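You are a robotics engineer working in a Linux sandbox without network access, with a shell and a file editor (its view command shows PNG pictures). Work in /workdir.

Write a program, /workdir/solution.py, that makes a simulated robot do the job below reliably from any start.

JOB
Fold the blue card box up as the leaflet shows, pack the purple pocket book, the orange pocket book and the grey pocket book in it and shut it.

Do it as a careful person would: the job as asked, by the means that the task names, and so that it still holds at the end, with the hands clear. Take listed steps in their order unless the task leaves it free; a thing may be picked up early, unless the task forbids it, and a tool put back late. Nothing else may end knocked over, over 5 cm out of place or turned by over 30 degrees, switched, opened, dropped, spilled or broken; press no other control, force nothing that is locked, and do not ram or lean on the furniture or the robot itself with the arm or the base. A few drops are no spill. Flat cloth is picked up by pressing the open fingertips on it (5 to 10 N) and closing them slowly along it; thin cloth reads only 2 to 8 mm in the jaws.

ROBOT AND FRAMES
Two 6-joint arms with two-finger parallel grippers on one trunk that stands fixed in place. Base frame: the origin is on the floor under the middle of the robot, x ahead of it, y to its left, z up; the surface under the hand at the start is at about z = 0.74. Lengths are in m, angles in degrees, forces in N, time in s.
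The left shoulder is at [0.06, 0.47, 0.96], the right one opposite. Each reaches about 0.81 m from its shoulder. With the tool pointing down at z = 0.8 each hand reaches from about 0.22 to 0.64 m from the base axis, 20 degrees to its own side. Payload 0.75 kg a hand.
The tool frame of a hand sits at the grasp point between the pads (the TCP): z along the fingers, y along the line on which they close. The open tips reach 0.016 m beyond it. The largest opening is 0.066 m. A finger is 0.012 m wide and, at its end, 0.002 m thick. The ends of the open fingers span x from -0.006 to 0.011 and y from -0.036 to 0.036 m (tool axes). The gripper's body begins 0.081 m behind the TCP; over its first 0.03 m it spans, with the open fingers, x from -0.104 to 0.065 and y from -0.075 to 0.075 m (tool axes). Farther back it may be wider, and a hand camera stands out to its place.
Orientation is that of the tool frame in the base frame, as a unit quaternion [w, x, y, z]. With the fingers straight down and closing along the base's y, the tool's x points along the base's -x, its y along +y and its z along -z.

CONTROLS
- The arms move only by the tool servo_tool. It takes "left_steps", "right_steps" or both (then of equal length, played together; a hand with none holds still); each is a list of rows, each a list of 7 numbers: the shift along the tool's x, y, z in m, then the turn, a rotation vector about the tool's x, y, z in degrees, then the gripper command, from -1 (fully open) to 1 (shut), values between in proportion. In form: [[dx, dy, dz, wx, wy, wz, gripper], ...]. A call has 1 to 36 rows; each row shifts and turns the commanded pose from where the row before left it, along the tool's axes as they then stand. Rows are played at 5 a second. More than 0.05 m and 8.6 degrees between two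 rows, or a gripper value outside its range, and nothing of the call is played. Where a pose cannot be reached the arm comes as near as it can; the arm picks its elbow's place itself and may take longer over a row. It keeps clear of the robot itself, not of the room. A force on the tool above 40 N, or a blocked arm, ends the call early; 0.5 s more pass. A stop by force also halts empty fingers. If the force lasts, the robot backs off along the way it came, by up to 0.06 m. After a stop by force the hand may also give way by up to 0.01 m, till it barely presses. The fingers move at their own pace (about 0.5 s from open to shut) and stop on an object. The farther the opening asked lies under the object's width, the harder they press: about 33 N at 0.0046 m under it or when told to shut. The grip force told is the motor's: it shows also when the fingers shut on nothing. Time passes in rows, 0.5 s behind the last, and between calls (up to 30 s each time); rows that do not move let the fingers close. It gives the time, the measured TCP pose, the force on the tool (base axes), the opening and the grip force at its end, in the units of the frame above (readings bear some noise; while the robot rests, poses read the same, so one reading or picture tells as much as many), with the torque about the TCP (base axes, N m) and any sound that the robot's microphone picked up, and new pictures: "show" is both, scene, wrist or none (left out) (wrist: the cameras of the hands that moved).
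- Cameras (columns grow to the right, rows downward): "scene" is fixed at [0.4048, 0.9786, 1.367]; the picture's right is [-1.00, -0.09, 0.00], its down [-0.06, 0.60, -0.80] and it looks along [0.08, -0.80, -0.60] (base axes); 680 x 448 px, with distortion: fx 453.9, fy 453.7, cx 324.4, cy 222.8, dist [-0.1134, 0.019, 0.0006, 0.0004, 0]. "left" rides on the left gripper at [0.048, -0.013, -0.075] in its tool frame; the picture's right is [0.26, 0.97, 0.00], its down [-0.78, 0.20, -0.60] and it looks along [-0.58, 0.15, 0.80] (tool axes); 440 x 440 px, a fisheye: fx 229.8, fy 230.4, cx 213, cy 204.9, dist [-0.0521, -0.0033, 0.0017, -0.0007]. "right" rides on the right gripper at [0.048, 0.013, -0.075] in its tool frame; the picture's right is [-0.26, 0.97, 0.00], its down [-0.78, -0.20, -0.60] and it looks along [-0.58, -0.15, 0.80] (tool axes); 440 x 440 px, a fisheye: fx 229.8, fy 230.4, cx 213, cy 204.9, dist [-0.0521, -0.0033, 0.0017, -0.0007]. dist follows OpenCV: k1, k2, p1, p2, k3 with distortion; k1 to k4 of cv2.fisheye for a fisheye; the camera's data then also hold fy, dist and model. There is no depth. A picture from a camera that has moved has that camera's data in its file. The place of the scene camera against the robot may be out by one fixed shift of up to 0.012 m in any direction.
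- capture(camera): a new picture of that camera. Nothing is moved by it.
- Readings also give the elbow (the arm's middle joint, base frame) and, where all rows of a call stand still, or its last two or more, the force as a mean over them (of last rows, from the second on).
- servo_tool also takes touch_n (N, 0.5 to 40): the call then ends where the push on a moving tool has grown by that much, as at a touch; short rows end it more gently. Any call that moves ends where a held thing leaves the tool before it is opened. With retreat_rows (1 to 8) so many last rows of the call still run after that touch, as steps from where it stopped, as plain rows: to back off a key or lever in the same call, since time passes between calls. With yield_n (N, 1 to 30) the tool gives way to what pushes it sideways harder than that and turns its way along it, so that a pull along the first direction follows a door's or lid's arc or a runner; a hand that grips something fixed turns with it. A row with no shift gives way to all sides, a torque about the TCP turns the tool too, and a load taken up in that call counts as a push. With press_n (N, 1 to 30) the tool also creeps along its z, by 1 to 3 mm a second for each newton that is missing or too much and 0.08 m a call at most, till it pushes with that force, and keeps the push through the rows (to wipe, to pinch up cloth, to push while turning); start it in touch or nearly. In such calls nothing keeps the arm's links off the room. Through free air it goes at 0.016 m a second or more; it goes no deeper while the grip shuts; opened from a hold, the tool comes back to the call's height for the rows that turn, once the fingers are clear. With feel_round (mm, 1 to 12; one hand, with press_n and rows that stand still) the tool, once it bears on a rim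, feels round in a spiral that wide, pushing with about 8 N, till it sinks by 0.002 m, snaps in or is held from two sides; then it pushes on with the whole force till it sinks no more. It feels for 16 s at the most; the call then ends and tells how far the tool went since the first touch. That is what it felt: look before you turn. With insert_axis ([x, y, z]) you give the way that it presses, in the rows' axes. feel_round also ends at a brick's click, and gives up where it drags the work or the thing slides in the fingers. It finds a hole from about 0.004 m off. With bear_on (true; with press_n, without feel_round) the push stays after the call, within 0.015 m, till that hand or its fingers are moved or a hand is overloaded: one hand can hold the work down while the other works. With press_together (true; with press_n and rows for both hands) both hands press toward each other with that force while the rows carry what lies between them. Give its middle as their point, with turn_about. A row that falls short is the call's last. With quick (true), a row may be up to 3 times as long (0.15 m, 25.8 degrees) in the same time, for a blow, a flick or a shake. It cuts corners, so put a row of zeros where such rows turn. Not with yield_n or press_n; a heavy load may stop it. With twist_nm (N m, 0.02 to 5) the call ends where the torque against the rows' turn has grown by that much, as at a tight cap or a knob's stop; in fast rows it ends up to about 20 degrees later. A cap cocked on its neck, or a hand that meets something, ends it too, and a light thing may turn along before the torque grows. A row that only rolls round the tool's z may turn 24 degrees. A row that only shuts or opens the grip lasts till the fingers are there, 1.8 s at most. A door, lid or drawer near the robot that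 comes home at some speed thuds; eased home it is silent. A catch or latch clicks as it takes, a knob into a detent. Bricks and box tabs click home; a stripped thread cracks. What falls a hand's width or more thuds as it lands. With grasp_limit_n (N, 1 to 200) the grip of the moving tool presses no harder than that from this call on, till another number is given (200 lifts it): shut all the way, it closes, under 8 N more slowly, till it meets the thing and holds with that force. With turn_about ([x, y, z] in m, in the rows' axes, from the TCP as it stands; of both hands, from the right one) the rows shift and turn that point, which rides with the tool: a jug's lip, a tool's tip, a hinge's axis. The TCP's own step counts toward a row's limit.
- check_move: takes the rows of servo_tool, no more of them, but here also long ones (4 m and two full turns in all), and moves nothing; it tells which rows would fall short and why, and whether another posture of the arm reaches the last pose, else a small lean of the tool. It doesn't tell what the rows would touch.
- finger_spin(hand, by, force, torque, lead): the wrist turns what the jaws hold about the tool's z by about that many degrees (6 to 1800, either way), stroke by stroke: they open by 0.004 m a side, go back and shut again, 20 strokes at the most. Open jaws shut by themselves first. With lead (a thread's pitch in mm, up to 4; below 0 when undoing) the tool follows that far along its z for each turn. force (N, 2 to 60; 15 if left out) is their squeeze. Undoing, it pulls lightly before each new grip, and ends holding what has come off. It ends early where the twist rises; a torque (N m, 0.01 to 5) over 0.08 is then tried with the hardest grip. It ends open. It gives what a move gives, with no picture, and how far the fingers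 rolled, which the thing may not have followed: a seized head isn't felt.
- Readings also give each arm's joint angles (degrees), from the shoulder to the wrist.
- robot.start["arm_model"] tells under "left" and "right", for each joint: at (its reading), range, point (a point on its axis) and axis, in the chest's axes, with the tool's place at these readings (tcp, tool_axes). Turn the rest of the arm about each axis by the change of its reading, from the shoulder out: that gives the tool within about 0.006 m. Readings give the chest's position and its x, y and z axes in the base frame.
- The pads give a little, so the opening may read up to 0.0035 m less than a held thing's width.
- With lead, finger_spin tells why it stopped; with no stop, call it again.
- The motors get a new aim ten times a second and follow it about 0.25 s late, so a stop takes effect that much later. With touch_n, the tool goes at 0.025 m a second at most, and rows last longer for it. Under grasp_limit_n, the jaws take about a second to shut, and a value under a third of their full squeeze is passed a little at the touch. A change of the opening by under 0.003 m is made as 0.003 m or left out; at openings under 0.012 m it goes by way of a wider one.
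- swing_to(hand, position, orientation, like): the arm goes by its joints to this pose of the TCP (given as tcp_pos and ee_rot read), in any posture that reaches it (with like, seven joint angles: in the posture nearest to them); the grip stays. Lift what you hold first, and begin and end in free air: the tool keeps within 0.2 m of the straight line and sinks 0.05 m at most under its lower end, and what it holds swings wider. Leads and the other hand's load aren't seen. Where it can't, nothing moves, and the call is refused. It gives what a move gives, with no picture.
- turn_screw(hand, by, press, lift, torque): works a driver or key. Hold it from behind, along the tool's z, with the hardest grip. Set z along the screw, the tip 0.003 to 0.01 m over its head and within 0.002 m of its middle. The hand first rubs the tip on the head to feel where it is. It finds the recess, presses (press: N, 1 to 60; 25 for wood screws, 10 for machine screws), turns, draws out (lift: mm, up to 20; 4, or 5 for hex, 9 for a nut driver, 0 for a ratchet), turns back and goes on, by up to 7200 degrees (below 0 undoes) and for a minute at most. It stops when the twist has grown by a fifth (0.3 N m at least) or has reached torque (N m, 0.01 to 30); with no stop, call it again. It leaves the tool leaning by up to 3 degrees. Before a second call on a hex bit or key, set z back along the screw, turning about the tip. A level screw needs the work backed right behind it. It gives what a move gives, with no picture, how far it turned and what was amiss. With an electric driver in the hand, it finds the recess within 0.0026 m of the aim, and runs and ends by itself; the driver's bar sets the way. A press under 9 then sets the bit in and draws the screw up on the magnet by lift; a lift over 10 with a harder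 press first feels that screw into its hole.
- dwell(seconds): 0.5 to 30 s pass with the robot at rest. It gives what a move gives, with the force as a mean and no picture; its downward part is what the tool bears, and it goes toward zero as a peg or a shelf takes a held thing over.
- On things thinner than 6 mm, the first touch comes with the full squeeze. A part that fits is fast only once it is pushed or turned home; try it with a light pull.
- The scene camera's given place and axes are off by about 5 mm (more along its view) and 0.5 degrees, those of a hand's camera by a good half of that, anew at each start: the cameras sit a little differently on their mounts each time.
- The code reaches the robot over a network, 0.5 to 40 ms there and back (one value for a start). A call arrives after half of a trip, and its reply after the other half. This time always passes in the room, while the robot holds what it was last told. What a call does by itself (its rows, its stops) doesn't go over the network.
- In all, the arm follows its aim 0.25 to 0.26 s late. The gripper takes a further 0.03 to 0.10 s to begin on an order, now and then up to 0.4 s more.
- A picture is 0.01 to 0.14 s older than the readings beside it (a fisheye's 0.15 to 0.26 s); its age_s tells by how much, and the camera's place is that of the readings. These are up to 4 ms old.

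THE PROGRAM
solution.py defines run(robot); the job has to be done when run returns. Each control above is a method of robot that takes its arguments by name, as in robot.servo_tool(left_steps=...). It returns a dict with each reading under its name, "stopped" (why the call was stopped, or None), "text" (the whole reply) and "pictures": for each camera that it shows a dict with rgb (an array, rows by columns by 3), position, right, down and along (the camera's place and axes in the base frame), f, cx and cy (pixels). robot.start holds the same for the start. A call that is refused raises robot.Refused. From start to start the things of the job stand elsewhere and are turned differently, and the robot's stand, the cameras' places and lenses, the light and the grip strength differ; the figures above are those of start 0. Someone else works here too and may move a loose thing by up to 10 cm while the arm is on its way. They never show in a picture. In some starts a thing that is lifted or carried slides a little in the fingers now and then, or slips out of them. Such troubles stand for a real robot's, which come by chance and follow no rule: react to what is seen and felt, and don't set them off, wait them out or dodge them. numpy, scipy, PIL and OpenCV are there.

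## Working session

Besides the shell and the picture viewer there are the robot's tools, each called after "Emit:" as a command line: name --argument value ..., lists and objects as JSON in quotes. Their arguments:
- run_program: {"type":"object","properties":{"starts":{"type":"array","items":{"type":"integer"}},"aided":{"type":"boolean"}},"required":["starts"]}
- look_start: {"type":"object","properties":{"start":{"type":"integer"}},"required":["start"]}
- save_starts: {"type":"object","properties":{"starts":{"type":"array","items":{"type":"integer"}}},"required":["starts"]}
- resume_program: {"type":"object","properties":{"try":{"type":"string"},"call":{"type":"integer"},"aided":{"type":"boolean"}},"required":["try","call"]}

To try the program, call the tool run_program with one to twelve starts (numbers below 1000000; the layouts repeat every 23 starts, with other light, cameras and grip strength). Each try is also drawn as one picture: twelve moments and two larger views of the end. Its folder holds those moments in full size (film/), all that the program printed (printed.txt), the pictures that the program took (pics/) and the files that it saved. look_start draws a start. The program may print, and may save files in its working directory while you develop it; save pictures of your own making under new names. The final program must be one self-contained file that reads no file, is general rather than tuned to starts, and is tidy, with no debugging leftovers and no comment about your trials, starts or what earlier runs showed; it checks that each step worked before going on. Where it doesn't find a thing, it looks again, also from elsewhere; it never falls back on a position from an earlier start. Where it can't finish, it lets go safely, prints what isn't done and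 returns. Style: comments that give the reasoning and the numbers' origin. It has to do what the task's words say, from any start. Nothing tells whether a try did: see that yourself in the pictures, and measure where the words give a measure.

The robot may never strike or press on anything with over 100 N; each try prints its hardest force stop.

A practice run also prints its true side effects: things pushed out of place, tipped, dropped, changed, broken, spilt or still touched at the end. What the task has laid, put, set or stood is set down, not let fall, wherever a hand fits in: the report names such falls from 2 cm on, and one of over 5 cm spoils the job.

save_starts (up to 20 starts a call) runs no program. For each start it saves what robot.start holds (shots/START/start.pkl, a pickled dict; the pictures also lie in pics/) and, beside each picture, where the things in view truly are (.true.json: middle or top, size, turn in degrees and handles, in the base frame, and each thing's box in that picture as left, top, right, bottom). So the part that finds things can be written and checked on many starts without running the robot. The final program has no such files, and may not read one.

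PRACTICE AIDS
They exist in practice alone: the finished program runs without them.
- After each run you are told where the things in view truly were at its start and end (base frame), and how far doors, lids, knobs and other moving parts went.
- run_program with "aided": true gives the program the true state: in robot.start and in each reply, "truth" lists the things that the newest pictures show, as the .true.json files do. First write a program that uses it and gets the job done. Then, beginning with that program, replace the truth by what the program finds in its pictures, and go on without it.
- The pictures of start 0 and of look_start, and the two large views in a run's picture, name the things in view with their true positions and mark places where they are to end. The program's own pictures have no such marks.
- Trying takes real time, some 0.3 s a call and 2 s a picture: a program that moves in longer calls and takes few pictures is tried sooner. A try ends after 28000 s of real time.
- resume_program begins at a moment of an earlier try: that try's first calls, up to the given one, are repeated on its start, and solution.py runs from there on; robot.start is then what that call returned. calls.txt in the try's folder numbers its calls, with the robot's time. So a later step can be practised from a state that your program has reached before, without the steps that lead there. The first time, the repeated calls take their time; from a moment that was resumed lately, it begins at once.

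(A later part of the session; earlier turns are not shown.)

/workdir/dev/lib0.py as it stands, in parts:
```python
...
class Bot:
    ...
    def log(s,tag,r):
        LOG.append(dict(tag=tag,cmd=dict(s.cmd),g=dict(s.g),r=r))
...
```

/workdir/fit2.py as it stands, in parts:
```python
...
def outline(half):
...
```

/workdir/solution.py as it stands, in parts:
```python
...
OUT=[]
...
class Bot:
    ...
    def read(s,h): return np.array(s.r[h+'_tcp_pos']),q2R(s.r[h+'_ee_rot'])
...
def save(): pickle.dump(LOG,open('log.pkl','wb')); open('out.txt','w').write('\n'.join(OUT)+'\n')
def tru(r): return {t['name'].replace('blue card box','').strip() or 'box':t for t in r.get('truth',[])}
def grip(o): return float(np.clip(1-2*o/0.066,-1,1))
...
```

```bash
cd /workdir; mkdir -p src; cat > src/10_base.py <<'E'
import cv2
import numpy as np
from scipy.ndimage import map_coordinates
from scipy.spatial.transform import Rotation

# Lengths are in mm and angles in degrees throughout; only the robot's calls use metres.
TABLE = 740.0
X, Y, Z = np.eye(3)


class Failed(Exception):
    """A step that did not work and cannot be repaired."""


def vec(*values):
    return np.array(values, float)


def unit(v):
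    return np.asarray(v, float) / np.linalg.norm(v)


def sin(a):
    return np.sin(np.radians(a))


def cos(a):
    return np.cos(np.radians(a))


def atan2(y, x):
    return np.degrees(np.arctan2(y, x))


def wrap(a):
    return (a + 180.0) % 360.0 - 180.0


def rot_x(a):
    c, s = cos(a), sin(a)
    return np.array([[1, 0, 0], [0, c, -s], [0, s, c]])


def rot_y(a):
    c, s = cos(a), sin(a)
    return np.array([[c, 0, s], [0, 1, 0], [-s, 0, c]])


def rot_z(a):
    c, s = cos(a), sin(a)
    return np.array([[c, -s, 0], [s, c, 0], [0, 0, 1]])


def rot(turn):
    return cv2.Rodrigues(np.radians(np.asarray(turn, float)))[0]


def turn_of(R):
    return np.degrees(Rotation.from_matrix(R).as_rotvec())


def pose(R=np.eye(3), p=(0, 0, 0)):
    T = np.eye(4)
    T[:3, :3], T[:3, 3] = R, p
    return T


def inverse(T):
    return pose(T[:3, :3].T, -T[:3, :3].T @ T[:3, 3])


def apply(T, points):
    return np.asarray(points, float) @ T[:3, :3].T + T[:3, 3]


def about(point, R):
    """The turn R about a point."""
    return pose(R, point - R @ point)


def on_table(x, y, yaw):
    return pose(rot_z(yaw), (x, y, TABLE))


def yaw_of(T):
    return atan2(T[1, 0], T[0, 0])


def blend(A, B, u):
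    turn = turn_of(A[:3, :3].T @ B[:3, :3])
    return pose(A[:3, :3] @ rot(turn * u), A[:3, 3] + (B[:3, 3] - A[:3, 3]) * u)


def apart(A, B):
    """Distance and angle between two poses."""
    return np.linalg.norm(A[:3, 3] - B[:3, 3]), np.linalg.norm(turn_of(A[:3, :3].T @ B[:3, :3]))


def axes(z, y):
    """Orientation with the given z axis and, as nearly as may be, the given y axis."""
    z = unit(z)
    y = unit(np.asarray(y, float) - z * (z @ y))
    return np.column_stack([np.cross(y, z), y, z])


def gauss_newton(residuals, x, rounds=5, robust=3.0):
    """Least squares on whitened residuals; those beyond `robust` sigma count less and less."""
    x = np.array(x, float)
    for n in range(rounds):
        e = residuals(x)
        J = np.column_stack([(residuals(x + d) - e) / 1e-3 for d in 1e-3 * np.eye(len(x))])
        w = 1 / (1 + (e / robust) ** 2) if n > 1 else np.ones(len(e))
        x -= np.linalg.solve(J.T @ (J * w[:, None]), J.T @ (w * e))
    return x


E
cat > src/20_arm.py <<'E'
# ------------------------------------------------------------------------------------------ arms

# Link lengths and joint ranges as robot.start["arm_model"] gives them. The upper arm is cranked.
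UPPER_ARM, CRANK, FOREARM, HAND = 305.85, 11.227, 300.0, 199.7
JOINT_MIN = vec(-175, -104, 2, -175, -105, -175)
JOINT_MAX = vec(175, 70, 178, 175, 126, 175)
WIDE = 66.0
# The middle of a fingertip's end in the tool frame, and the corner of it that the camera sees,
# which lies 1.8 mm outside the gripping face.
TIP = vec(2.3, 0, 16.5)
TIP_CORNER = vec(7.4, 1.8, 17.0)
# Friction makes each joint rest this far behind its command; at the shoulder it grows with the
# load. Shoulder and elbow also sag under the arm's weight (degrees, and degrees per N m).
PLAY = vec(0.12, 0.05, 0.38, 0.2, 0.26, 0.2)
PLAY_PER_LOAD = vec(0, 0.09, 0, 0, 0, 0)
SAG_PER_LOAD = vec(0, 0.1, 0.1, 0.3, 0.3, 0)


class Arm:
    """One arm: its kinematics, the errors of its readings, and moves that allow for friction."""

    def __init__(self, link, name):
        self.link, self.name = link, name
        self.sign = 1 if name == "right" else -1
        self.shoulder = vec(60, -470 * self.sign, 960)
        self.offsets = np.zeros(6)      # true joint angles minus their readings
        self.bias = np.zeros((2, 6))    # lag not yet in the model, moving down and moving up
        self.heading = np.zeros(6)      # the way each joint last moved
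        self.opening = link.reply[name + "_opening"] * 1000
        self.command = self.reading() - self.lag(self.reading(), self.heading)
        picture = link.reply["pictures"][name]
        self.given_mount = inverse(self.forward(self.reading())) @ Camera(picture).pose
        self.mount = self.given_mount

    def chain(self, q):
        """The tool's pose, the elbow, the wrist and the six joint axes."""
        turret = rot_z(self.sign * q[0])
        elbow = self.shoulder + UPPER_ARM * (turret @ rot_y(q[1] + CRANK))[:, 2]
        forearm = turret @ rot_y(q[1] + q[2])
        wrist = elbow + FOREARM * forearm[:, 2]
        rolled = forearm @ rot_z(self.sign * q[3])
        R = rolled @ rot_y(q[4]) @ rot_z(self.sign * q[5])
        joint_axes = np.array([self.sign * Z, turret[:, 1], turret[:, 1],
                               self.sign * forearm[:, 2], rolled[:, 1], self.sign * R[:, 2]])
        return pose(R, wrist + HAND * R[:, 2]), elbow, wrist, joint_axes

    def forward(self, q):
        return self.chain(q)[0]

    def joints(self, T, near=None):
        """Joint angles for a tool pose, elbow up; None if it is too far away."""
        w = T[:3, 3] - HAND * T[:3, 2] - self.shoulder
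        d = np.linalg.norm(w)
        if not 20 < d < UPPER_ARM + FOREARM - 0.1:
            return None
        yaw, slope = atan2(w[1], w[0]), atan2(np.hypot(w[0], w[1]), w[2])
        upper = slope - np.degrees(np.arccos((UPPER_ARM**2 + d * d - FOREARM**2) / (2 * UPPER_ARM * d)))
        fore = slope + np.degrees(np.arccos((FOREARM**2 + d * d - UPPER_ARM**2) / (2 * FOREARM * d)))
        M = (rot_z(yaw) @ rot_y(fore)).T @ T[:3, :3]
        pitch = np.degrees(np.arccos(np.clip(M[2, 2], -1, 1)))
        roll, spin = self.sign * atan2(M[1, 2], M[0, 2]), self.sign * atan2(M[2, 1], -M[2, 0])
        first = [self.sign * yaw, upper - CRANK, fore - upper + CRANK]
        options = [vec(*first, roll, pitch, spin), vec(*first, roll + 180, -pitch, spin + 180)]
        if near is None:
            return options[0]
        return min((near + wrap(q - near) for q in options), key=lambda q: np.abs(q - near).sum())

    def reading(self):
        """The joint readings, sharpened with the TCP position, which is told more finely."""
        reply = self.link.reply
        q = np.delete(np.array(reply[self.name + "_joint angles"], float), 2)
        T, elbow, wrist, joint_axes = self.chain(q)
        pivots = np.array([self.shoulder, self.shoulder, elbow, wrist, wrist, wrist])
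        J = np.radians(np.cross(joint_axes, T[:3, 3] - pivots)).T
        miss = np.array(reply[self.name + "_tcp_pos"]) * 1000 - T[:3, 3]
        return q + np.linalg.solve(J.T @ J + 4 * np.eye(6), J.T @ miss)

    def pose(self):
        """Where the tool truly is."""
        return self.forward(self.reading() + self.offsets)

    def lag(self, q, heading):
        """Reading minus command for joints that came to rest moving the given way."""
        T, elbow, wrist, joint_axes = self.chain(q)
        pivots = np.array([self.shoulder, self.shoulder, elbow, wrist, wrist, wrist])
        load = np.zeros(6)
        # Upper arm, forearm and hand: rough masses in kg, their centres, the joints that bear them.
        for mass, centre, n in ((0.8, 0.3 * self.shoulder + 0.7 * elbow, 2),
                                (0.75, 0.45 * elbow + 0.55 * wrist, 3),
                                (0.9, wrist + T[:3, :3] @ vec(-20, 0, 80), 6)):
            load[:n] += (joint_axes * np.cross(centre - pivots, -0.00981 * mass * Z)).sum(1)[:n]
        bias = self.bias[0] * (1 - heading) / 2 + self.bias[1] * (1 + heading) / 2
        return SAG_PER_LOAD * load - heading * (PLAY + PLAY_PER_LOAD * np.abs(load)) + bias

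    def rows(self, stops, speed, turn_speed):
        """Rows that take the true tool through (pose, opening) stops; speeds are per row."""
        q = self.reading()
        here, opening = self.forward(q + self.offsets), self.opening
        rows = []
        for goal, goal_opening in stops:
            goal_opening = opening if goal_opening is None else goal_opening
            distance, angle = apart(here, goal)
            count = int(max(1, np.ceil(distance / speed), np.ceil(angle / turn_speed)))
            for n in range(1, count + 1):
                aim = self.joints(blend(here, goal, n / count), q + self.offsets)
                if aim is None:
                    raise Failed("a pose is out of the %s arm's reach" % self.name)
                aim = aim - self.offsets
                # A joint that has next to nothing to do stays put, held by its friction.
                moves = np.abs(aim - q) > 0.05
                self.heading = np.where(moves, np.sign(aim - q), self.heading)
                command = np.where(moves, aim - self.lag(aim, self.heading), self.command)
                q = np.where(moves, aim, q)
                grip = np.clip(1 - 2 * (opening + (goal_opening - opening) * n / count) / WIDE, -1, 1)
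                step = inverse(self.forward(self.command)) @ self.forward(command)
                shift, turn = step[:3, 3] / 1000, turn_of(step[:3, :3])
                parts = int(max(1, np.ceil(np.linalg.norm(shift) / 0.049), np.ceil(np.linalg.norm(turn) / 8.5)))
                for part in range(parts):
                    along = rot(turn * part / parts).T @ shift / parts
                    rows.append([float(v) for v in (*along, *turn / parts, grip)])
                self.command = command
            here, opening = goal, goal_opening
        self.opening = opening
        return rows

    def follow(self, stops, speed=30.0, turn_speed=6.0, rest=0, **options):
        rows = self.rows(stops, speed, turn_speed)
        rows += [[0.0] * 6 + rows[-1][6:]] * rest
        for n in range(0, len(rows), 36):
            reply = self.link.call("servo_tool", **{self.name + "_steps": rows[n:n + 36]}, **options)
            if reply["stopped"]:
                raise Failed("the %s arm was stopped: %s" % (self.name, reply["stopped"]))

    def learn_lag(self):
        """After a move through free air, what is left of the error belongs to the lag."""
        q = self.reading()
        left = np.clip(q - self.command - self.lag(q, self.heading), -0.5, 0.5)
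        for j, way in enumerate(self.heading):
            if way:
                self.bias[int(way > 0), j] += 0.6 * left[j]
                self.bias[int(way < 0), j] += 0.15 * left[j]

    def move(self, goal, opening=None, within=None, **options):
        """Go straight to a pose; with `within`, correct until the fingertips are that near."""
        self.follow([(goal, opening)], rest=1, **options)
        self.learn_lag()
        for _ in range(4 if within else 0):
            if np.linalg.norm(apply(self.pose(), TIP) - apply(goal, TIP)) < within:
                break
            self.follow([(goal, None)], rest=1)
            self.learn_lag()

    def look(self):
        """A picture from the hand's camera, placed where the calibration puts it."""
        # The picture is up to 0.26 s old, so the arm first comes fully to rest.
        grip = float(np.clip(1 - 2 * self.opening / WIDE, -1, 1))
        reply = self.link.call("servo_tool", show="wrist", **{self.name + "_steps": [[0.0] * 6 + [grip]]})
        camera = Camera(reply["pictures"][self.name])
        camera.joints = self.reading()
        camera.opening = reply[self.name + "_opening"] * 1000
        camera.pose = self.pose() @ self.mount
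        return camera


class Link:
    """The robot's calls, keeping the latest readings."""

    def __init__(self, robot):
        self.robot, self.reply = robot, robot.start

    def call(self, control, **arguments):
        reply = getattr(self.robot, control)(**arguments)
        self.reply = {**self.reply, **reply}
        return reply


E
cat > src/30_cam.py <<'E'
# --------------------------------------------------------------------------------------- cameras

class Camera:
    """A picture together with the camera that took it."""

    def __init__(self, picture):
        self.rgb = np.asarray(picture["rgb"], np.float32)
        u, _, v = np.linalg.svd(np.column_stack([picture[k] for k in ("right", "down", "along")]))
        self.pose = pose(u @ v, np.array(picture["position"]) * 1000)
        self.focal = vec(picture["f"], picture.get("fy", picture["f"]))
        self.centre = vec(picture["cx"], picture["cy"])
        self.dist = np.r_[picture.get("dist", []), np.zeros(5)]
        self.fisheye = picture.get("model") == "fisheye"

    def project(self, points, T=None):
        T = self.pose if T is None else T
        x, y, z = np.moveaxis((np.asarray(points, float) - T[:3, 3]) @ T[:3, :3], -1, 0)
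        k = self.dist
        if self.fisheye:
            r = np.hypot(x, y) + 1e-9
            t = np.minimum(np.arctan2(r, z), 1.5)
            t2 = t * t
            s = t * (1 + t2 * (k[0] + t2 * (k[1] + t2 * (k[2] + t2 * k[3])))) / r
            u, v = x * s, y * s
        else:
            x, y = x / np.maximum(z, 1.0), y / np.maximum(z, 1.0)
            r2 = np.minimum(x * x + y * y, 2.0)
            s = 1 + r2 * (k[0] + r2 * (k[1] + r2 * k[4]))
            u = x * s + 2 * k[2] * x * y + k[3] * (r2 + 2 * x * x)
            v = y * s + k[2] * (r2 + 2 * y * y) + 2 * k[3] * x * y
        return np.stack([u, v], -1) * self.focal + self.centre

    def sample(self, image, pixels):
        return map_coordinates(image, [pixels[..., 1], pixels[..., 0]], order=1)

    def plan_view(self, frame, low, high, step):
        """The picture laid on the xy plane of a frame; rows run along y, columns along x."""
        gx, gy = np.meshgrid(np.arange(low[0], high[0], step), np.arange(low[1], high[1], step))
        pixels = self.project(apply(frame, np.stack([gx, gy, 0 * gx], -1))).astype(np.float32)
        return cv2.remap(self.rgb, pixels[..., 0], pixels[..., 1], cv2.INTER_LINEAR)


def blueness(rgb):
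    """About +0.3 on the card, -0.35 on the wood and 0 on grey and black, in any light."""
    return (rgb[..., 2] - rgb[..., 0]) / (rgb.sum(-1) + 20)


E
cat > src/40_blank.py <<'E'
# --------------------------------------------------------------------------------- the flat blank

# The box frame has its origin on the table under the middle of the base, x along the base's long
# side and y towards the lid. The outline (right half) was measured in hand camera pictures.
CARD = 2.5
HALF_OUTLINE = [(0, -165.3), (42, -165.3), (43, -168.2), (75, -168.2), (76, -165.3), (101, -165.3),
                (104.2, -119), (106.2, -112), (106.2, -64), (109.8, -64), (109.8, -120.7),
                (143.5, -120.7), (153, -100), (153, -61), (154.8, -61), (154.8, 61), (152.8, 61),
                (152.8, 95.3), (143.2, 116), (110, 116), (110, 64), (106.2, 64), (106.2, 112),
                (102.2, 112), (102.2, 117.5), (115, 122.4), (126.7, 134.7), (137.2, 151.8),
                (142, 164.5), (142, 207.8), (102.2, 222.8), (102.2, 230), (96.3, 230), (86.3, 269.1),
                (0, 269.1)]
OUTLINE = np.array(HALF_OUTLINE + [(-x, y) for x, y in HALF_OUTLINE[-2:0:-1]], float)
SLOTS = [np.array([(x, -60), (x, -55.3), (x + 36, -55.3), (x + 36, -60)]) for x in (41, -77)]


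def edge_samples(polygon, spacing=3.0):
    """Points along the longer edges of an anticlockwise polygon, with their outward normals."""
    points, normals = [], []
    for a, b in zip(polygon, np.roll(polygon, -1, 0)):
        length = np.linalg.norm(b - a)
        if length >= 12:
            t = (b - a) / length
            for s in np.arange(3, length - 2.9, spacing):
                points.append([*(a + t * s), CARD])
                normals.append([t[1], -t[0], 0])
    return np.array(points), np.array(normals)


BLANK_EDGE, BLANK_NORMAL = (np.vstack(part) for part in zip(*map(edge_samples, [OUTLINE] + SLOTS)))


def match_blank(camera, centre, reach, yaws):
    """The place of the flat blank that best explains a picture's blue and wood, and its score."""
    step, half = 5.0, 300.0
    low, high = centre - reach - half, centre + reach + half
    blue = blueness(camera.plan_view(on_table(0, 0, 0), low, high + 1, step))
    evidence = (blue > 0.12).astype(np.float32) - (blue < -0.15)
    size = int(2 * half / step) + 1
    best = (-np.inf, None)
    for yaw in yaws:
        mask = np.zeros((size, size), np.uint8)
        corners = (OUTLINE @ rot_z(yaw)[:2, :2].T + half) / step
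        cv2.fillPoly(mask, [np.round(corners * 16).astype(np.int32)], 1, shift=4)
        template = 2.0 * mask - cv2.dilate(mask, np.ones((9, 9)))
        score = cv2.matchTemplate(evidence, template.astype(np.float32), cv2.TM_CCORR)
        row, column = np.unravel_index(np.argmax(score), score.shape)
        if score[row, column] / mask.sum() > best[0]:
            best = (score[row, column] / mask.sum(), on_table(*(low + half + step * vec(column, row)), yaw))
    return best


def nudged(T, x):
    """A pose shifted by x[:3] and turned about its own origin by x[3:], both in outer axes."""
    return pose(rot(x[3:6]) @ T[:3, :3], T[:3, 3] + x[:3])


def fit_blank(camera, start, radii=(20, 12, 6, 4, 3, 3)):
    """Fit the camera's pose in the box frame to the flat blank's outline.

    Returns the pose, its information matrix and the number of edge points that agree with it."""
    contrast = camera.rgb[..., 2] - camera.rgb[..., 0]
    brightness = camera.rgb.sum(-1) + 20
    T, index = start, np.arange(len(BLANK_EDGE))
    for radius in radii:
        pixels = camera.project(BLANK_EDGE, T)
        tangent = camera.project(BLANK_EDGE + np.cross(Z, BLANK_NORMAL), T) - pixels
        normal = tangent[:, ::-1] * [1, -1] / (np.linalg.norm(tangent, axis=1)[:, None] + 1e-9)
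        normal *= np.sign(((camera.project(BLANK_EDGE + BLANK_NORMAL, T) - pixels) * normal).sum(1))[:, None]
        # Along each normal, the steepest step from blue card to bright wood.
        s = np.arange(-radius - 2, radius + 2.01, 0.5)
        line = pixels[:, None] + normal[:, None] * s[None, :, None]
        c, b = camera.sample(contrast, line), camera.sample(brightness, line) + 1e-3
        fall = c[:, 2:-6] - c[:, 6:-2]
        fits = (c[:, :-8] > 0.1 * b[:, :-8]) & (c[:, 8:] < -0.12 * b[:, 8:]) & (b[:, 8:] > 100)
        k = np.argmax(fall * fits * (1 - 0.3 * np.abs(s[4:-4]) / radius), 1)
        found = fits[index, k] & (k > 0) & (k < fall.shape[1] - 1) & (fall[index, k] > 20)
        k = np.clip(k, 1, fall.shape[1] - 2)
        before, peak, after = fall[index, k - 1], fall[index, k], fall[index, k + 1]
        offset = s[4:-4][k] + 0.5 * np.clip(0.5 * (before - after) / np.minimum(before - 2 * peak + after, -1e-6), -1, 1)
        J = np.column_stack([((camera.project(BLANK_EDGE, nudged(T, d)) - pixels) * normal).sum(1) / 0.01
                             for d in 0.01 * np.eye(6)])
        damping = np.diag([0.003] * 3 + [0.02] * 3) * radius
        x = np.zeros(6)
        for n in range(8):
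            weight = found / (1 + ((offset - J @ x) / max(0.4, 0.6 * radius / (2 + n))) ** 2)
            x = np.linalg.solve(J.T @ (J * weight[:, None]) + damping, J.T @ (weight * offset))
        T = nudged(T, x)
    return T, J.T @ (J * weight[:, None]), int((found & (np.abs(offset - J @ x) < 0.7)).sum())


def tip_corners(opening):
    return np.array([TIP_CORNER * (1, side, 1) + (0, side * opening / 2, 0) for side in (-1, 1)])


def find_tips(camera, mount):
    """The topmost pixels of the two fingertips, where they stand against the blue card."""
    blurred = cv2.GaussianBlur(camera.rgb, (0, 0), 0.8)
    found = []
    for corner in tip_corners(camera.opening):
        x0, y0 = (camera.project(corner, mount) - (25, 35)).astype(int)
        patch = cv2.resize(blurred[y0:y0 + 70, x0:x0 + 50], None, fx=4, fy=4, interpolation=cv2.INTER_CUBIC)
        if blueness(patch[:20]).min() < 0.05:
            continue
        contrast = patch[..., 2] - patch[..., 0]
        finger = contrast < (np.percentile(contrast[:40], 50) + np.percentile(contrast, 2)) / 2
        count, labels = cv2.connectedComponents(finger.astype(np.uint8))
        touching = labels[-1][labels[-1] > 0]
        if len(touching):
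            rows, columns = np.nonzero(labels == np.bincount(touching).argmax())
            top = vec(columns[rows <= rows.min() + 1].mean(), rows.min())
            if 8 < top[0] < 192 and top[1] > 20:
                found.append((corner, (top + 0.5) / 4 - 0.5 + (x0, y0)))
    return found


def calibrate(arm, views, tips, box):
    """Joint offsets, camera mount and the blank's place that best explain all views of it."""
    whiten = [np.linalg.cholesky(np.linalg.inv(np.linalg.inv(info) + np.diag([0.04] * 3 + [0.0025] * 3))).T
              for _, _, info in views]

    def unpack(x):
        mount = pose(arm.given_mount[:3, :3] @ rot(x[9:12]), arm.given_mount[:3, 3] + x[6:9])
        return x[:6], mount, on_table(*(box[:2, 3] + x[12:14]), yaw_of(box) + x[14])

    def residuals(x):
        offsets, mount, place = unpack(x)
        # The errors to be expected, from the robot's description.
        out = [x / vec(1, 1, 1, 4, 4, 4, 4, 4, 4, 0.4, 0.4, 0.4, 30, 30, 5)]
        for (camera, seen, _), W in zip(views, whiten):
            T = inverse(place) @ arm.forward(camera.joints + offsets) @ mount
            out.append(W @ np.r_[T[:3, 3] - seen[:3, 3], turn_of(T[:3, :3] @ seen[:3, :3].T)])
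        out += [(views[0][0].project(corner, mount) - pixel) / 0.6 for corner, pixel in tips]
        return np.concatenate(out)

    x = gauss_newton(residuals, np.zeros(15))
    arm.offsets, arm.mount, place = unpack(x)
    return place, np.sqrt(np.mean(residuals(x) ** 2))


E
cat > dev/harness.py <<'E'
# ---- dev harness
import pickle, traceback, base64, zlib, time
np.set_printoptions(precision=2,suppress=True,linewidth=170)
LOG=[];OUT=[];STATES={}
def say(*a): OUT.append('#%d '%Link.n+' '.join(str(x) for x in a))
Link.n=0
_call=Link.call
def _logged(self,control,**kw):
    r=_call(self,control,**kw); Link.n+=1
    LOG.append(dict(n=Link.n,control=control,kw=kw,r=r,arms={k:dict(off=a.offsets,mount=a.mount,cmd=a.command) for k,a in getattr(self,'arms',{}).items()}))
    return r
Link.call=_logged
_ai=Arm.__init__
def _arm_init(self,link,name):
    _ai(self,link,name); link.__dict__.setdefault('arms',{})[name]=self
Arm.__init__=_arm_init
def tru(link):
    return {t['name'].replace('blue card box','').strip() or 'box':t for t in link.reply.get('truth',[])}
SHORT={'left side':'LS','right side':'RS','left front ear':'LFE','right front ear':'RFE','left back ear':'LBE','right back ear':'RBE','front wall':'FW','wall top':'WT','inner wall':'IW','back wall':'BW','lid':'LID','lid flap':'FL','left lid wing':'LW','right lid wing':'RW'}
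def angles(link):
    T=tru(link); s=' '.join('%s=%g'%(v,T[k]['now']) for k,v in SHORT.items() if k in T and abs(T[k]['now'])>0.4)
    b=T.get('box')
    return s+(' | box %s %g tilt %s'%(b['centre'],b['yaw'],b.get('tilt')) if b else ' | no box')
def checkpoint(name,link,**extra):
    STATES[name]=dict(n=Link.n,arms={k:{a:b for a,b in v.__dict__.items() if a!='link'} for k,v in link.arms.items()},extra=extra)
    STATES[name]=pickle.loads(pickle.dumps(STATES[name])); say('checkpoint',name)
def restore(robot):
    S=pickle.loads(zlib.decompress(base64.b64decode(RESUME))); link=Link(robot); Link.n=S['n']; link.arms={}
    for k,d in S['arms'].items():
        a=Arm.__new__(Arm); a.__dict__.update(d); a.link=link; link.arms[k]=a
    return link,S['extra']
def run(robot):
    try: main(robot)
    except Exception: say(traceback.format_exc()); print(traceback.format_exc()[-600:])
    pickle.dump(LOG,open('log.pkl','wb')); pickle.dump(STATES,open('states.pkl','wb')); open('out.txt','w').write('\n'.join(OUT)+'\n')
E
cat > mk.py <<'E'
import sys,glob,pickle,base64,zlib
# mk.py experiment [run_dir checkpoint]
s=''.join(open(f).read() for f in sorted(glob.glob('src/*.py')))+open('dev/harness.py').read()
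if len(sys.argv)>2:
    S=pickle.load(open(f'runs/{sys.argv[2]}/states.pkl','rb'))[sys.argv[3]]
    s+='RESUME=%r\n'%base64.b64encode(zlib.compress(pickle.dumps(S))); print('resume',sys.argv[2],'call',S['n'])
else: s+='RESUME=None\n'
open('solution.py','w').write(s+open(sys.argv[1]).read())
E
cat > L.py <<'E'
import glob
exec(''.join(open(f).read() for f in sorted(glob.glob('/workdir/src/*.py')))+open('/workdir/dev/harness.py').read())
import json
def last(): return sorted(glob.glob('/workdir/runs/*'))[-1]
def truth0(i):
    T={}
    for c in ['scene','left','right']:
        for t in json.load(open(f'/workdir/shots/{i}/pics/000_{c}.true.json'))['things']: T[t['name'].replace('blue card box','').strip() or 'box']=t
    return T
def start(i): return pickle.load(open(f'/workdir/shots/{i}/start.pkl','rb'))
E
python3 - <<'E'
from L import *
for i in range(23):
    s=start(i); b=truth0(i)['box']; t=time.time()
    sc,B=match_blank(Camera(s['pictures']['scene']),vec(430,50),vec(250,550),np.arange(0,360,4))
    c=Camera(s['pictures']['left']); sc2,B2=match_blank(c,B[:2,3],vec(60,60),yaw_of(B)+np.arange(-12,13,2))
    T,info,n=fit_blank(c,inverse(B2)@c.pose)
    print(i,round(sc,2),B[:2,3]-np.array(b['centre'][:2])*1000,round(wrap(yaw_of(B)-b['yaw'])),round(sc2,2),n,round(time.time()-t,2))
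E
```

```text
0 1.21 [ 10. -19.] 1 1.13 404 0.1
1 1.1 [ 1. -2.] -1 1.0 349 0.09
2 0.93 [ -2. -14.] -2 1.15 410 0.09
3 1.02 [  7. -11.] -1 1.07 384 0.09
4 0.87 [-2. 18.] 2 1.01 411 0.09
5 0.98 [ 9. -9.] 1 1.1 445 0.09
6 1.16 [ 7. 13.] 1 1.05 411 0.09
7 0.96 [ 6. -5.] 0 1.06 336 0.09
8 1.11 [-5.  3.] -2 1.04 320 0.09
9 0.93 [-5.  7.] 2 1.09 404 0.09
10 1.11 [-16.   0.] -1 1.1 368 0.09
11 1.1 [ 7. 11.] -1 1.08 331 0.09
12 1.04 [6. 2.] 2 1.09 326 0.09
13 1.08 [5. 5.] -1 1.07 382 0.09
14 0.89 [10.  9.] -1 1.1 363 0.09
15 1.07 [8. 3.] 0 1.1 390 0.09
16 1.11 [12. 27.] -1 1.05 412 0.09
17 1.09 [3. 3.] -1 1.06 440 0.09
18 0.86 [16. -6.] -1 1.03 376 0.09
19 0.93 [3. 7.] 0 1.11 389 0.09
20 1.12 [12. 14.] 0 1.04 403 0.09
21 1.03 [ 6. -5.] 1 1.0 312 0.09
22 0.91 [-7. 10.] -2 1.12 421 0.09
```

```bash
cd /workdir; cat > src/50_survey.py <<'E'
# ------------------------------------------------------------------- finding the blank, calibrating

DOWN = axes(-Z, Y)


def tool_at(point, R, local=TIP):
    """The tool pose with orientation R that puts a point of the tool at a given place."""
    return pose(R, np.asarray(point, float) - R @ local)


def reachable(arm, T, margin=4.0):
    q = arm.joints(T)
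    return q is not None and (q > JOINT_MIN + margin).all() and (q < JOINT_MAX - margin).all() and q[4] > 12


def view_blank(arm, box):
    """One picture of the flat blank, with the camera's pose in the box frame as fitted to it."""
    camera = arm.look()
    _, rough = match_blank(camera, box[:2, 3], vec(60, 60), yaw_of(box) + np.arange(-12, 13, 2))
    seen, info, agreeing = fit_blank(camera, inverse(rough) @ camera.pose)
    return (camera, seen, info) if agreeing > 120 else None


def survey(arm, box):
    """Look at the blank from several postures and calibrate the arm on it."""
    middle = apply(box, (0, 25, 0))
    heading = rot_z(atan2(*(middle - arm.shoulder)[1::-1]))
    views, tips = [], []
    # Lean of the tool (about the radial and the tangential axis), its spin, its distance.
    for lean, spin, distance in (((0, 0), 0, 200), ((0, -30), 0, 190), ((35, 0), -60, 160), ((0, 15), -85, 130),
                                 ((-35, 0), 0, 160), ((-20, -15), 85, 150), ((0, 15), 60, 130), ((0, 0), 0, 100)):
        R = heading @ rot((*lean, 0)) @ rot_z(spin) @ DOWN
        T = tool_at(middle, R, vec(-10, 0, distance))
        if reachable(arm, T):
            arm.move(T, 50, speed=45, turn_speed=8)
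            view = view_blank(arm, box)
            if view:
                views.append(view)
                tips += find_tips(view[0], arm.mount)
    box, misfit = calibrate(arm, views, tips, box)
    say(len(views), len(tips), misfit, arm.offsets, arm.mount[:3, 3], box[:3, 3], yaw_of(box))
    return box


E
cat > dev/e5.py <<'E'
def rep(arm,box,tag,show='both'):
    g=float(np.clip(1-2*arm.opening/WIDE,-1,1))
    arm.link.call('servo_tool',show=show,**{arm.name+'_steps':[[0.]*6+[g]]})
    r=arm.link.reply; T=inverse(box)@arm.pose(); o=r[arm.name+'_opening']*1000
    say(tag,'tips',apply(T,TIP+(0,-o/2,0)),apply(T,TIP+(0,o/2,0)),'open %.1f'%o,r[arm.name+'_grasp_force'],'F',r[arm.name+'_contact_force'],angles(arm.link))
def main(robot):
    link=Link(robot); L=Arm(link,'left'); Rr=Arm(link,'right')
    _,box=match_blank(Camera(robot.start['pictures']['scene']),vec(430,50),vec(250,550),np.arange(0,360,4))
    box=survey(L,box); checkpoint('cal',link,box=box)
    # scoop under the left side (x=-154.8), pointing to +x
    a=38
    R=axes([cos(a),0,-sin(a)],[-sin(a),0,-cos(a)]); low=TIP+(0,34,0)
    P=lambda x,z: box@tool_at((x,0,z),R,low)
    L.move(P(-165,40),66); L.move(P(-165,6),within=1); rep(L,box,'above')
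    for z in (3,1,0,-1,-2): L.follow([(P(-165,z),None)],rest=1); rep(L,box,'z%g'%z,'none')
    for x in (-160,-156,-152,-148,-140): L.follow([(P(x,-1),None)],speed=2); rep(L,box,'x%g'%x)
    for x,z in ((-137,3),(-134,8),(-130,15),(-125,25)): L.follow([(P(x,z),None)],speed=2); rep(L,box,'x%g z%g'%(x,z))
E
python3 mk.py dev/e5.py
```

```text
(no output)
```

Emit:
run_program --starts '[4]' --aided true

```text
start 4: the program ran to its end; ended at 45 s after 35 calls; force stops 1, the hardest at 47 N; side effects: none; picture: runs/007_start4/film.png
truly, at the start (base frame, m): blue card box middle [0.367, 0.157, 0.741], turned -74.0 degrees; purple pocket book middle [0.413, -0.101, 0.748], turned 72.0 degrees; blue card box inside top [0.369, 0.157, 0.743], turned -74.0 degrees; orange pocket book middle [0.335, -0.221, 0.748], turned 152.0 degrees; grey pocket book middle [0.337, -0.456, 0.748], turned 105.0 degrees; blue card box right front ear middle [0.318, 0.006, 0.741], turned to -0.0 degrees (shut 90.0, open 0.0); blue card box right side middle [0.404, 0.031, 0.741], turned to 0.0 degrees (shut 90.0, open 0.0); blue card box front wall middle [0.283, 0.132, 0.741], turned to -0.0 degrees (shut 90.0, open 0.0); blue card box wall top middle [0.256, 0.124, 0.741], turned to -0.0 degrees (shut 90.0, open 0.0); blue card box inner wall middle [0.231, 0.117, 0.741], turned to -0.0 degrees (shut 90.0, open 0.0); blue card box right back ear middle [0.488, 0.056, 0.741], turned to 0.0 degrees (shut 90.0, open 0.0); blue card box back wall middle [0.452, 0.182, 0.741], turned to -0.0 degrees (shut 90.0, open 0.0); blue card box left front ear middle [0.244, 0.257, 0.741], turned to -0.0 degrees (shut 90.0, open 0.0); blue card box left side middle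 [0.33, 0.282, 0.741], turned to 0.0 degrees (shut 90.0, open 0.0); letter i block middle [0.245, -0.217, 0.752], turned -88.0 degrees; blue card box right lid wing middle [0.568, 0.091, 0.741], turned to 0.0 degrees (shut 90.0, open 0.0)
truly, at the end (base frame, m): blue card box middle [0.367, 0.157, 0.741], turned -74.0 degrees; purple pocket book middle [0.413, -0.101, 0.748], turned 72.0 degrees; blue card box inside top [0.369, 0.157, 0.743], turned -74.0 degrees; orange pocket book middle [0.335, -0.221, 0.748], turned 152.0 degrees; grey pocket book middle [0.337, -0.456, 0.748], turned 105.0 degrees; blue card box left side middle [0.33, 0.282, 0.741], turned to 0.0 degrees (shut 90.0, open 0.0); blue card box left back ear middle [0.415, 0.307, 0.741], turned to 0.0 degrees (shut 90.0, open 0.0); blue card box left front ear middle [0.244, 0.257, 0.741], turned to -0.0 degrees (shut 90.0, open 0.0); blue card box left lid wing middle [0.501, 0.321, 0.741], turned to 0.0 degrees (shut 90.0, open 0.0); blue card box back wall middle [0.452, 0.182, 0.741], turned to -0.0 degrees (shut 90.0, open 0.0); blue card box front wall middle [0.283, 0.132, 0.741], turned to -0.0 degrees (shut 90.0, open 0.0); blue card box wall top middle [0.256, 0.124, 0.741], turned to -0.0 degrees (shut 90.0, open 0.0); blue card box inner wall middle [0.231, 0.117, 0.741], turned to -0.0 degrees (shut 90.0, open 0.0); blue card box lid middle [0.532, 0.205, 0.741], turned to -0.0 degrees (shut 90.0, open 0.0); blue card box right side middle [0.404, 0.031, 0.741], turned to 0.0 degrees (shut 90.0, open 0.0); blue card box lid flap middle [0.607, 0.227, 0.741], turned to 0.0 degrees (shut 90.0, open 0.0)
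truly, parts that move: blue card box right front ear turns from 90 (shut) to 0 (open) degrees: -0 at the start, -0 to -0 on the way, -0 at the end; blue card box right side turns from 90 (shut) to 0 (open) degrees: 0 at the start, 0 to 0 on the way, 0 at the end; blue card box front wall turns from 90 (shut) to 0 (open) degrees: -0 at the start, -0 to -0 on the way, -0 at the end; blue card box wall top turns from 90 (shut) to 0 (open) degrees: -0 at the start, -0 to -0 on the way, -0 at the end; blue card box inner wall turns from 90 (shut) to 0 (open) degrees: -0 at the start, -0 to -0 on the way, -0 at the end; blue card box right back ear turns from 90 (shut) to 0 (open) degrees: 0 at the start, 0 to 0 on the way, 0 at the end; blue card box back wall turns from 90 (shut) to 0 (open) degrees: -0 at the start, -0 to -0 on the way, -0 at the end; blue card box left front ear turns from 90 (shut) to 0 (open) degrees: -0 at the start, -0 to -0 on the way, -0 at the end
", line 556, in run
    try: main(robot)
         ~~~~^^^^^^^
  File "solution.py", line 575, in main
    for x in (-160,-156,-152,-148,-140): L.follow([(P(x,-1),None)],speed=2); rep(L,box,'x%g'%x)
                                         ~~~~~~~~^^^^^^^^^^^^^^^^^^^^^^^^^^
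  File "solution.py", line 248, in follow
    raise Failed("the %s arm was stopped: %s" % (self.name, reply["stopped"]))
<run_path>.Failed: the left arm was stopped: stopped in row 7 (left hand): the force on the tool passed its limit at 47 N (the readings are from after the stop); the commanded pose is now the measured one
```

```bash
cd /workdir; cat $(ls -d runs/* | tail -1)/out.txt
```

```text
#16 8 14 4.414919936955132 [-0.14 -0.08  0.15 -0.07 -0.15 -0.57] [ 50.35 -11.7  -77.01] [368.26 157.66 740.  ] -73.45732345250973
#16 checkpoint cal
#20 above tips [-124.58   -0.32   58.07] [-164.47   -0.47    6.75] open 65.0 0.1 F [2.6, -1.1, -5.4]  | box [0.367, 0.157, 0.741] -74 tilt 0
#22 z3 tips [-124.07   -0.9    54.25] [-164.32   -0.53    3.21] open 65.0 0.0 F [-2.3, 0.8, 2.8]  | box [0.367, 0.157, 0.741] -74 tilt 0
#24 z1 tips [-123.6    -0.73   53.99] [-163.7    -0.67    2.83] open 65.0 0.1 F [-2.9, -0.5, 2.5]  | box [0.367, 0.157, 0.741] -74 tilt 0
#26 z0 tips [-123.31   -0.27   53.01] [-163.2    -0.12    1.7 ] open 65.0 0.0 F [-2.3, -0.1, 3.5]  | box [0.367, 0.157, 0.741] -74 tilt 0
#28 z-1 tips [-123.77    0.17   52.09] [-163.08    0.06    1.59] open 64.0 0.1 F [-4.4, 2.0, 8.1]  | box [0.367, 0.157, 0.741] -74 tilt 0
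#30 z-2 tips [-123.74    0.31   52.1 ] [-163.06    0.1     1.6 ] open 64.0 0.0 F [-6.1, 4.5, 13.2]  | box [0.367, 0.157, 0.741] -74 tilt 0
#32 x-160 tips [-123.49    1.78   51.83] [-162.71    0.28    1.53] open 63.8 0.0 F [-12.0, 13.7, 20.6]  | box [0.367, 0.157, 0.741] -74 tilt 0
#34 x-156 tips [-123.23    2.84   51.95] [-162.58    0.31    1.54] open 64.0 0.1 F [-16.8, 18.5, 25.3]  | box [0.367, 0.157, 0.741] -74 tilt 0
#35 Traceback (most recent call last):
  File "solution.py", line 556, in run
    try: main(robot)
         ~~~~^^^^^^^
  File "solution.py", line 575, in main
    for x in (-160,-156,-152,-148,-140): L.follow([(P(x,-1),None)],speed=2); rep(L,box,'x%g'%x)
                                         ~~~~~~~~^^^^^^^^^^^^^^^^^^^^^^^^^^
  File "solution.py", line 248, in follow
    raise Failed("the %s arm was stopped: %s" % (self.name, reply["stopped"]))
<run_path>.Failed: the left arm was stopped: stopped in row 7 (left hand): the force on the tool passed its limit at 47 N (the readings are from after the stop); the commanded pose is now the measured one
```

```bash
cd /workdir; python3 - <<'E'
from L import *
LG=pickle.load(open('runs/007_start4/log.pkl','rb'))
class Rb: start=start(4)
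link=Link(Rb); A=Arm(link,'left'); box=on_table(368,157.6,-73.5)
views=[];tips=[]
for l in LG[:16]:
    if 'left' in l['r']['pictures']:
        link.reply=l['r']; c=Camera(l['r']['pictures']['left']); c.joints=A.reading(); c.opening=l['r']['left_opening']*1000
        given=c.pose; c.pose=A.pose()@A.mount
        _, rough = match_blank(c, box[:2, 3], vec(60, 60), yaw_of(box) + np.arange(-12, 13, 2))
        seen, info, n = fit_blank(c, inverse(rough) @ c.pose); views.append((c,seen,info)); t=find_tips(c,A.mount); tips+=t
        T=box@seen
        print(n,apart(given,c.pose),T[:3,3]-c.pose[:3,3],turn_of(T[:3,:3]@c.pose[:3,:3].T),[p-c.project(k,A.mount) for k,p in t])
print(calibrate(A,views,tips,box),A.offsets,A.mount[:3,3])
print(calibrate(A,views,[],box),A.offsets,A.mount[:3,3])
E
```

```text
330 (np.float64(0.6628195689777728), np.float64(0.06626975989837736)) [0.1  3.31 3.86] [-0.14 -0.29 -0.61] [array([-0.1 , -1.59]), array([-3.94, -2.77])]
363 (np.float64(0.6891677012720021), np.float64(0.046487237031821484)) [-1.89  3.96  2.63] [ 0.15 -0.61 -0.54] [array([-0.46, 23.16]), array([-2.54,  1.73])]
372 (np.float64(0.4395791528833626), np.float64(0.030814361373415422)) [0.46 0.44 4.63] [-0.03  0.28 -0.74] [array([ 0.34, -1.59]), array([-3.79, -2.77])]
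248 (np.float64(0.20456220915885612), np.float64(0.11815458250717203)) [2.88 1.03 3.62] [-0.32  0.11 -0.43] [array([-3.69, -2.52])]
321 (np.float64(0.22802238015251955), np.float64(0.0556581201151912)) [1.09 4.57 2.12] [-0.26 -0.55 -0.3 ] [array([-3.98, -3.27])]
331 (np.float64(0.5443000188797946), np.float64(0.08937145613665869)) [-1.5   3.16  3.22] [ 0.13 -0.42 -0.47] [array([ 0.45, -1.59]), array([-3.87, -3.02])]
261 (np.float64(0.22692280967030287), np.float64(0.0699902392685602)) [-0.12 -0.19  4.15] [ 0.15 -0.05 -0.59] [array([ 0.57, -1.34]), array([-4.32, -3.02])]
286 (np.float64(0.5427343588189566), np.float64(0.08506796351708971)) [-0.55  2.7   3.65] [-0.04 -0.33 -0.68] [array([ 0.06, -1.34]), array([-3.79, -3.02])]
(array([[  0.28,   0.96,   0.  , 367.56],
       [ -0.96,   0.28,   0.  , 156.97],
       [  0.  ,   0.  ,   1.  , 740.  ],
       [  0.  ,   0.  ,   0.  ,   1.  ]]), np.float64(4.4143719940397705)) [-0.01 -0.08  0.15 -0.07 -0.15 -0.57] [ 50.35 -11.7  -77.01]
(array([[  0.28,   0.96,   0.  , 367.52],
       [ -0.96,   0.28,   0.  , 157.08],
       [  0.  ,   0.  ,   1.  , 740.  ],
       [  0.  ,   0.  ,   0.  ,   1.  ]]), np.float64(0.5244004425379133)) [-0.01 -0.04  0.13 -0.08 -0.14 -0.7 ] [ 50.42 -11.73 -77.25]
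```

```bash
cd /workdir; cat > dev/rep.py <<'E'
def rep(arm,box,tag,show='both'):
    g=float(np.clip(1-2*arm.opening/WIDE,-1,1))
    if show!='none': arm.link.call('servo_tool',show=show,**{arm.name+'_steps':[[0.]*6+[g]]})
    r=arm.link.reply; T=inverse(box)@arm.pose(); o=r[arm.name+'_opening']*1000
    f=lambda v:np.round(v,1)
    say(tag,'tips',f(apply(T,TIP+(0,-o/2,0))),f(apply(T,TIP+(0,o/2,0))),'open %.1f'%o,r[arm.name+'_grasp_force'],'F',np.round(box[:3,:3].T@r[arm.name+'_contact_force']),angles(arm.link) if show!='none' else '', r['text'][r['text'].find('sound'):][:60] if 'sound' in r['text'] else '')
E
cat dev/rep.py >> dev/harness.py
cat > dev/e6.py <<'E'
def main(robot):
    link,ex=restore(robot); L=link.arms['left']; box=ex['box']
    a=38
    R=axes([cos(a),0,-sin(a)],[-sin(a),0,-cos(a)]); low=TIP+(0,33,0)
    P=lambda x,z: box@tool_at((x,0,z),R,low)
    L.move(P(-160,40),66); L.move(P(-160,6),within=1); L.move(P(-160,2.6),within=0.4); rep(L,box,'above')
    for x in (-157,-155,-153,-151,-149): L.follow([(P(x,2.5),None)],speed=1); rep(L,box,'x%g'%x)
    for x,z in ((-147,4),(-144,7),(-140,11),(-135,16),(-130,21)): L.follow([(P(x,z),None)],speed=1.5); rep(L,box,'x%g z%g'%(x,z))
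E
python3 mk.py dev/e6.py 007_start4 cal
```

```text
resume 007_start4 call 16
```

Emit:
resume_program --try "007_start4" --call 16 --aided true

```text
start 4: the program ran to its end; ended at 56 s after 30 calls; force stops 0; side effects: none; picture: runs/008_start4/film.png
truly, at the start (base frame, m): blue card box middle [0.367, 0.157, 0.741], turned -74.0 degrees; purple pocket book middle [0.413, -0.101, 0.748], turned 72.0 degrees; blue card box inside top [0.369, 0.157, 0.743], turned -74.0 degrees; orange pocket book middle [0.335, -0.221, 0.748], turned 152.0 degrees; grey pocket book middle [0.337, -0.456, 0.748], turned 105.0 degrees; blue card box right front ear middle [0.318, 0.006, 0.741], turned to -0.0 degrees (shut 90.0, open 0.0); blue card box right side middle [0.404, 0.031, 0.741], turned to 0.0 degrees (shut 90.0, open 0.0); blue card box front wall middle [0.283, 0.132, 0.741], turned to -0.0 degrees (shut 90.0, open 0.0); blue card box wall top middle [0.256, 0.124, 0.741], turned to -0.0 degrees (shut 90.0, open 0.0); blue card box inner wall middle [0.231, 0.117, 0.741], turned to -0.0 degrees (shut 90.0, open 0.0); blue card box right back ear middle [0.488, 0.056, 0.741], turned to 0.0 degrees (shut 90.0, open 0.0); blue card box back wall middle [0.452, 0.182, 0.741], turned to -0.0 degrees (shut 90.0, open 0.0); blue card box left front ear middle [0.244, 0.257, 0.741], turned to -0.0 degrees (shut 90.0, open 0.0); blue card box left side middle [0.33, 0.282, 0.741], turned to 0.0 degrees (shut 90.0, open 0.0); letter i block middle [0.245, -0.217, 0.752], turned -88.0 degrees; blue card box right lid wing middle [0.568, 0.091, 0.741], turned to 0.0 degrees (shut 90.0, open 0.0)
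truly, at the end (base frame, m): blue card box middle [0.371, 0.151, 0.742], turned -73.0 degrees; purple pocket book middle [0.413, -0.101, 0.748], turned 72.0 degrees; blue card box inside top [0.372, 0.151, 0.743], turned -73.0 degrees; orange pocket book middle [0.335, -0.221, 0.748], turned 152.0 degrees; grey pocket book middle [0.337, -0.456, 0.748], turned 105.0 degrees; blue card box left side middle [0.333, 0.276, 0.742], turned to -0.0 degrees (shut 90.0, open 0.0); blue card box left back ear middle [0.417, 0.301, 0.742], turned to 0.0 degrees (shut 90.0, open 0.0); blue card box left front ear middle [0.247, 0.25, 0.742], turned to 0.0 degrees (shut 90.0, open 0.0); blue card box back wall middle [0.455, 0.176, 0.742], turned to -0.0 degrees (shut 90.0, open 0.0); blue card box front wall middle [0.286, 0.126, 0.742], turned to 0.0 degrees (shut 90.0, open 0.0); blue card box left lid wing middle [0.503, 0.316, 0.742], turned to -0.0 degrees (shut 90.0, open 0.0); blue card box wall top middle [0.26, 0.118, 0.742], turned to -0.0 degrees (shut 90.0, open 0.0); blue card box inner wall middle [0.234, 0.11, 0.742], turned to -0.0 degrees (shut 90.0, open 0.0); blue card box lid middle [0.535, 0.2, 0.742], turned to 0.0 degrees (shut 90.0, open 0.0); blue card box right side middle [0.408, 0.026, 0.742], turned to 0.0 degrees (shut 90.0, open 0.0); blue card box right back ear middle [0.492, 0.051, 0.742], turned to 0.0 degrees (shut 90.0, open 0.0)
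truly, parts that move: blue card box right front ear turns from 90 (shut) to 0 (open) degrees: -0 at the start, -0 to -0 on the way, -0 at the end; blue card box right side turns from 90 (shut) to 0 (open) degrees: 0 at the start, 0 to 0 on the way, 0 at the end; blue card box front wall turns from 90 (shut) to 0 (open) degrees: -0 at the start, -0 to -0 on the way, 0 at the end; blue card box wall top turns from 90 (shut) to 0 (open) degrees: -0 at the start, -0 to -0 on the way, -0 at the end; blue card box inner wall turns from 90 (shut) to 0 (open) degrees: -0 at the start, -0 to -0 on the way, -0 at the end; blue card box right back ear turns from 90 (shut) to 0 (open) degrees: 0 at the start, 0 to 0 on the way, 0 at the end; blue card box back wall turns from 90 (shut) to 0 (open) degrees: -0 at the start, -0 to -0 on the way, -0 at the end; blue card box left front ear turns from 90 (shut) to 0 (open) degrees: -0 at the start, -0 to -0 on the way, 0 at the end
```

```bash
cd /workdir; ls runs | tail -1; cat $(ls -d runs/* | tail -1)/out.txt
```

```text
008_start4
#26 above tips [-119.8    0.4   53.9] [-159.8    0.1    2.7] open 65.0 0.0 F [ 1.  2. -5.]  | box [0.367, 0.157, 0.741] -74 tilt 0 
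#28 x-157 tips [-116.5    0.3   55.3] [-156.4    0.7    4. ] open 65.0 0.1 F [-1. -2. -4.]  | box [0.367, 0.157, 0.741] -74 tilt 0 
#30 x-155 tips [-115.3    0.4   54.1] [-155.3    0.3    2.9] open 65.0 0.1 F [-2. -2.  3.]  | box [0.367, 0.157, 0.741] -74 tilt 0 
#32 x-153 tips [-113.4   -0.2   54.3] [-153.3   -0.3    3. ] open 65.0 0.0 F [-1. -2.  3.]  | box [0.368, 0.156, 0.742] -74 tilt 0 
#34 x-151 tips [-110.8    0.2   54.6] [-150.8    0.2    3.3] open 65.0 0.0 F [-3. -3.  3.]  | box [0.369, 0.154, 0.742] -73 tilt 0 
#36 x-149 tips [-109.5    0.3   54.7] [-149.4    0.3    3.4] open 65.0 0.0 F [-4. -2.  4.]  | box [0.369, 0.153, 0.742] -73 tilt 0 
#38 x-147 z4 tips [-106.2    1.    55.9] [-146.2    1.1    4.6] open 65.0 0.0 F [-1.  1. -4.]  | box [0.371, 0.151, 0.742] -73 tilt 0 
#40 x-144 z7 tips [-103.6    0.6   59.2] [-143.5    1.     7.8] open 65.0 0.0 F [-0.  1. -4.]  | box [0.371, 0.151, 0.742] -73 tilt 0 
#42 x-140 z11 tips [-100.2    0.6   63.5] [-140.1    0.8   12.2] open 65.0 0.0 F [-1. -1. -5.]  | box [0.371, 0.151, 0.742] -73 tilt 0 
#44 x-135 z16 tips [-94.7  -0.3  68. ] [-134.7   -0.2   16.8] open 65.0 0.0 F [-2. -0. -4.]  | box [0.371, 0.151, 0.742] -73 tilt 0 
#46 x-130 z21 tips [-90.3   0.7  73.6] [-130.3    0.7   22.3] open 65.0 0.1 F [-1. -1. -6.]  | box [0.371, 0.151, 0.742] -73 tilt 0 
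```

```bash
cd /workdir; sed -i 's/^CARD = 2.5/CARD = 3.0/' src/40_blank.py; cat > dev/e7.py <<'E'
def main(robot):
    link,ex=restore(robot); L=link.arms['left']; box=ex['box']
    # left side: A (tool -y) on the base, B (tool +y) at the edge
    def P(x,z,phi,o):
        R=rot_y(phi)@axes(-Z,-X)
        return box@tool_at((x,0,z),R,TIP+(0,-o/2,0))
    L.move(P(-102,40,-2,60),60); L.move(P(-102,6,-2,60),within=0.7); rep(L,box,'above')
    for z in (4,2,0,-2): L.follow([(P(-102,z,-2,60),None)],rest=1); rep(L,box,'z%g'%z,'none')
    for o in (56,52): L.follow([(P(-102,-2,-2,o),o)],rest=2); rep(L,box,'o%g'%o)
    for phi,o in ((3,52),(10,49),(20,49),(30,49),(40,49),(50,46)): L.follow([(P(-102,-2,phi,o),o)],turn_speed=2,rest=1); rep(L,box,'phi%g'%phi)
    L.follow([(P(-102,-2,50,64),64)],rest=3); rep(L,box,'open')
    link.call('dwell',seconds=10); rep(L,box,'later')
E
python3 mk.py dev/e7.py 007_start4 cal
```

```text
resume 007_start4 call 16
```

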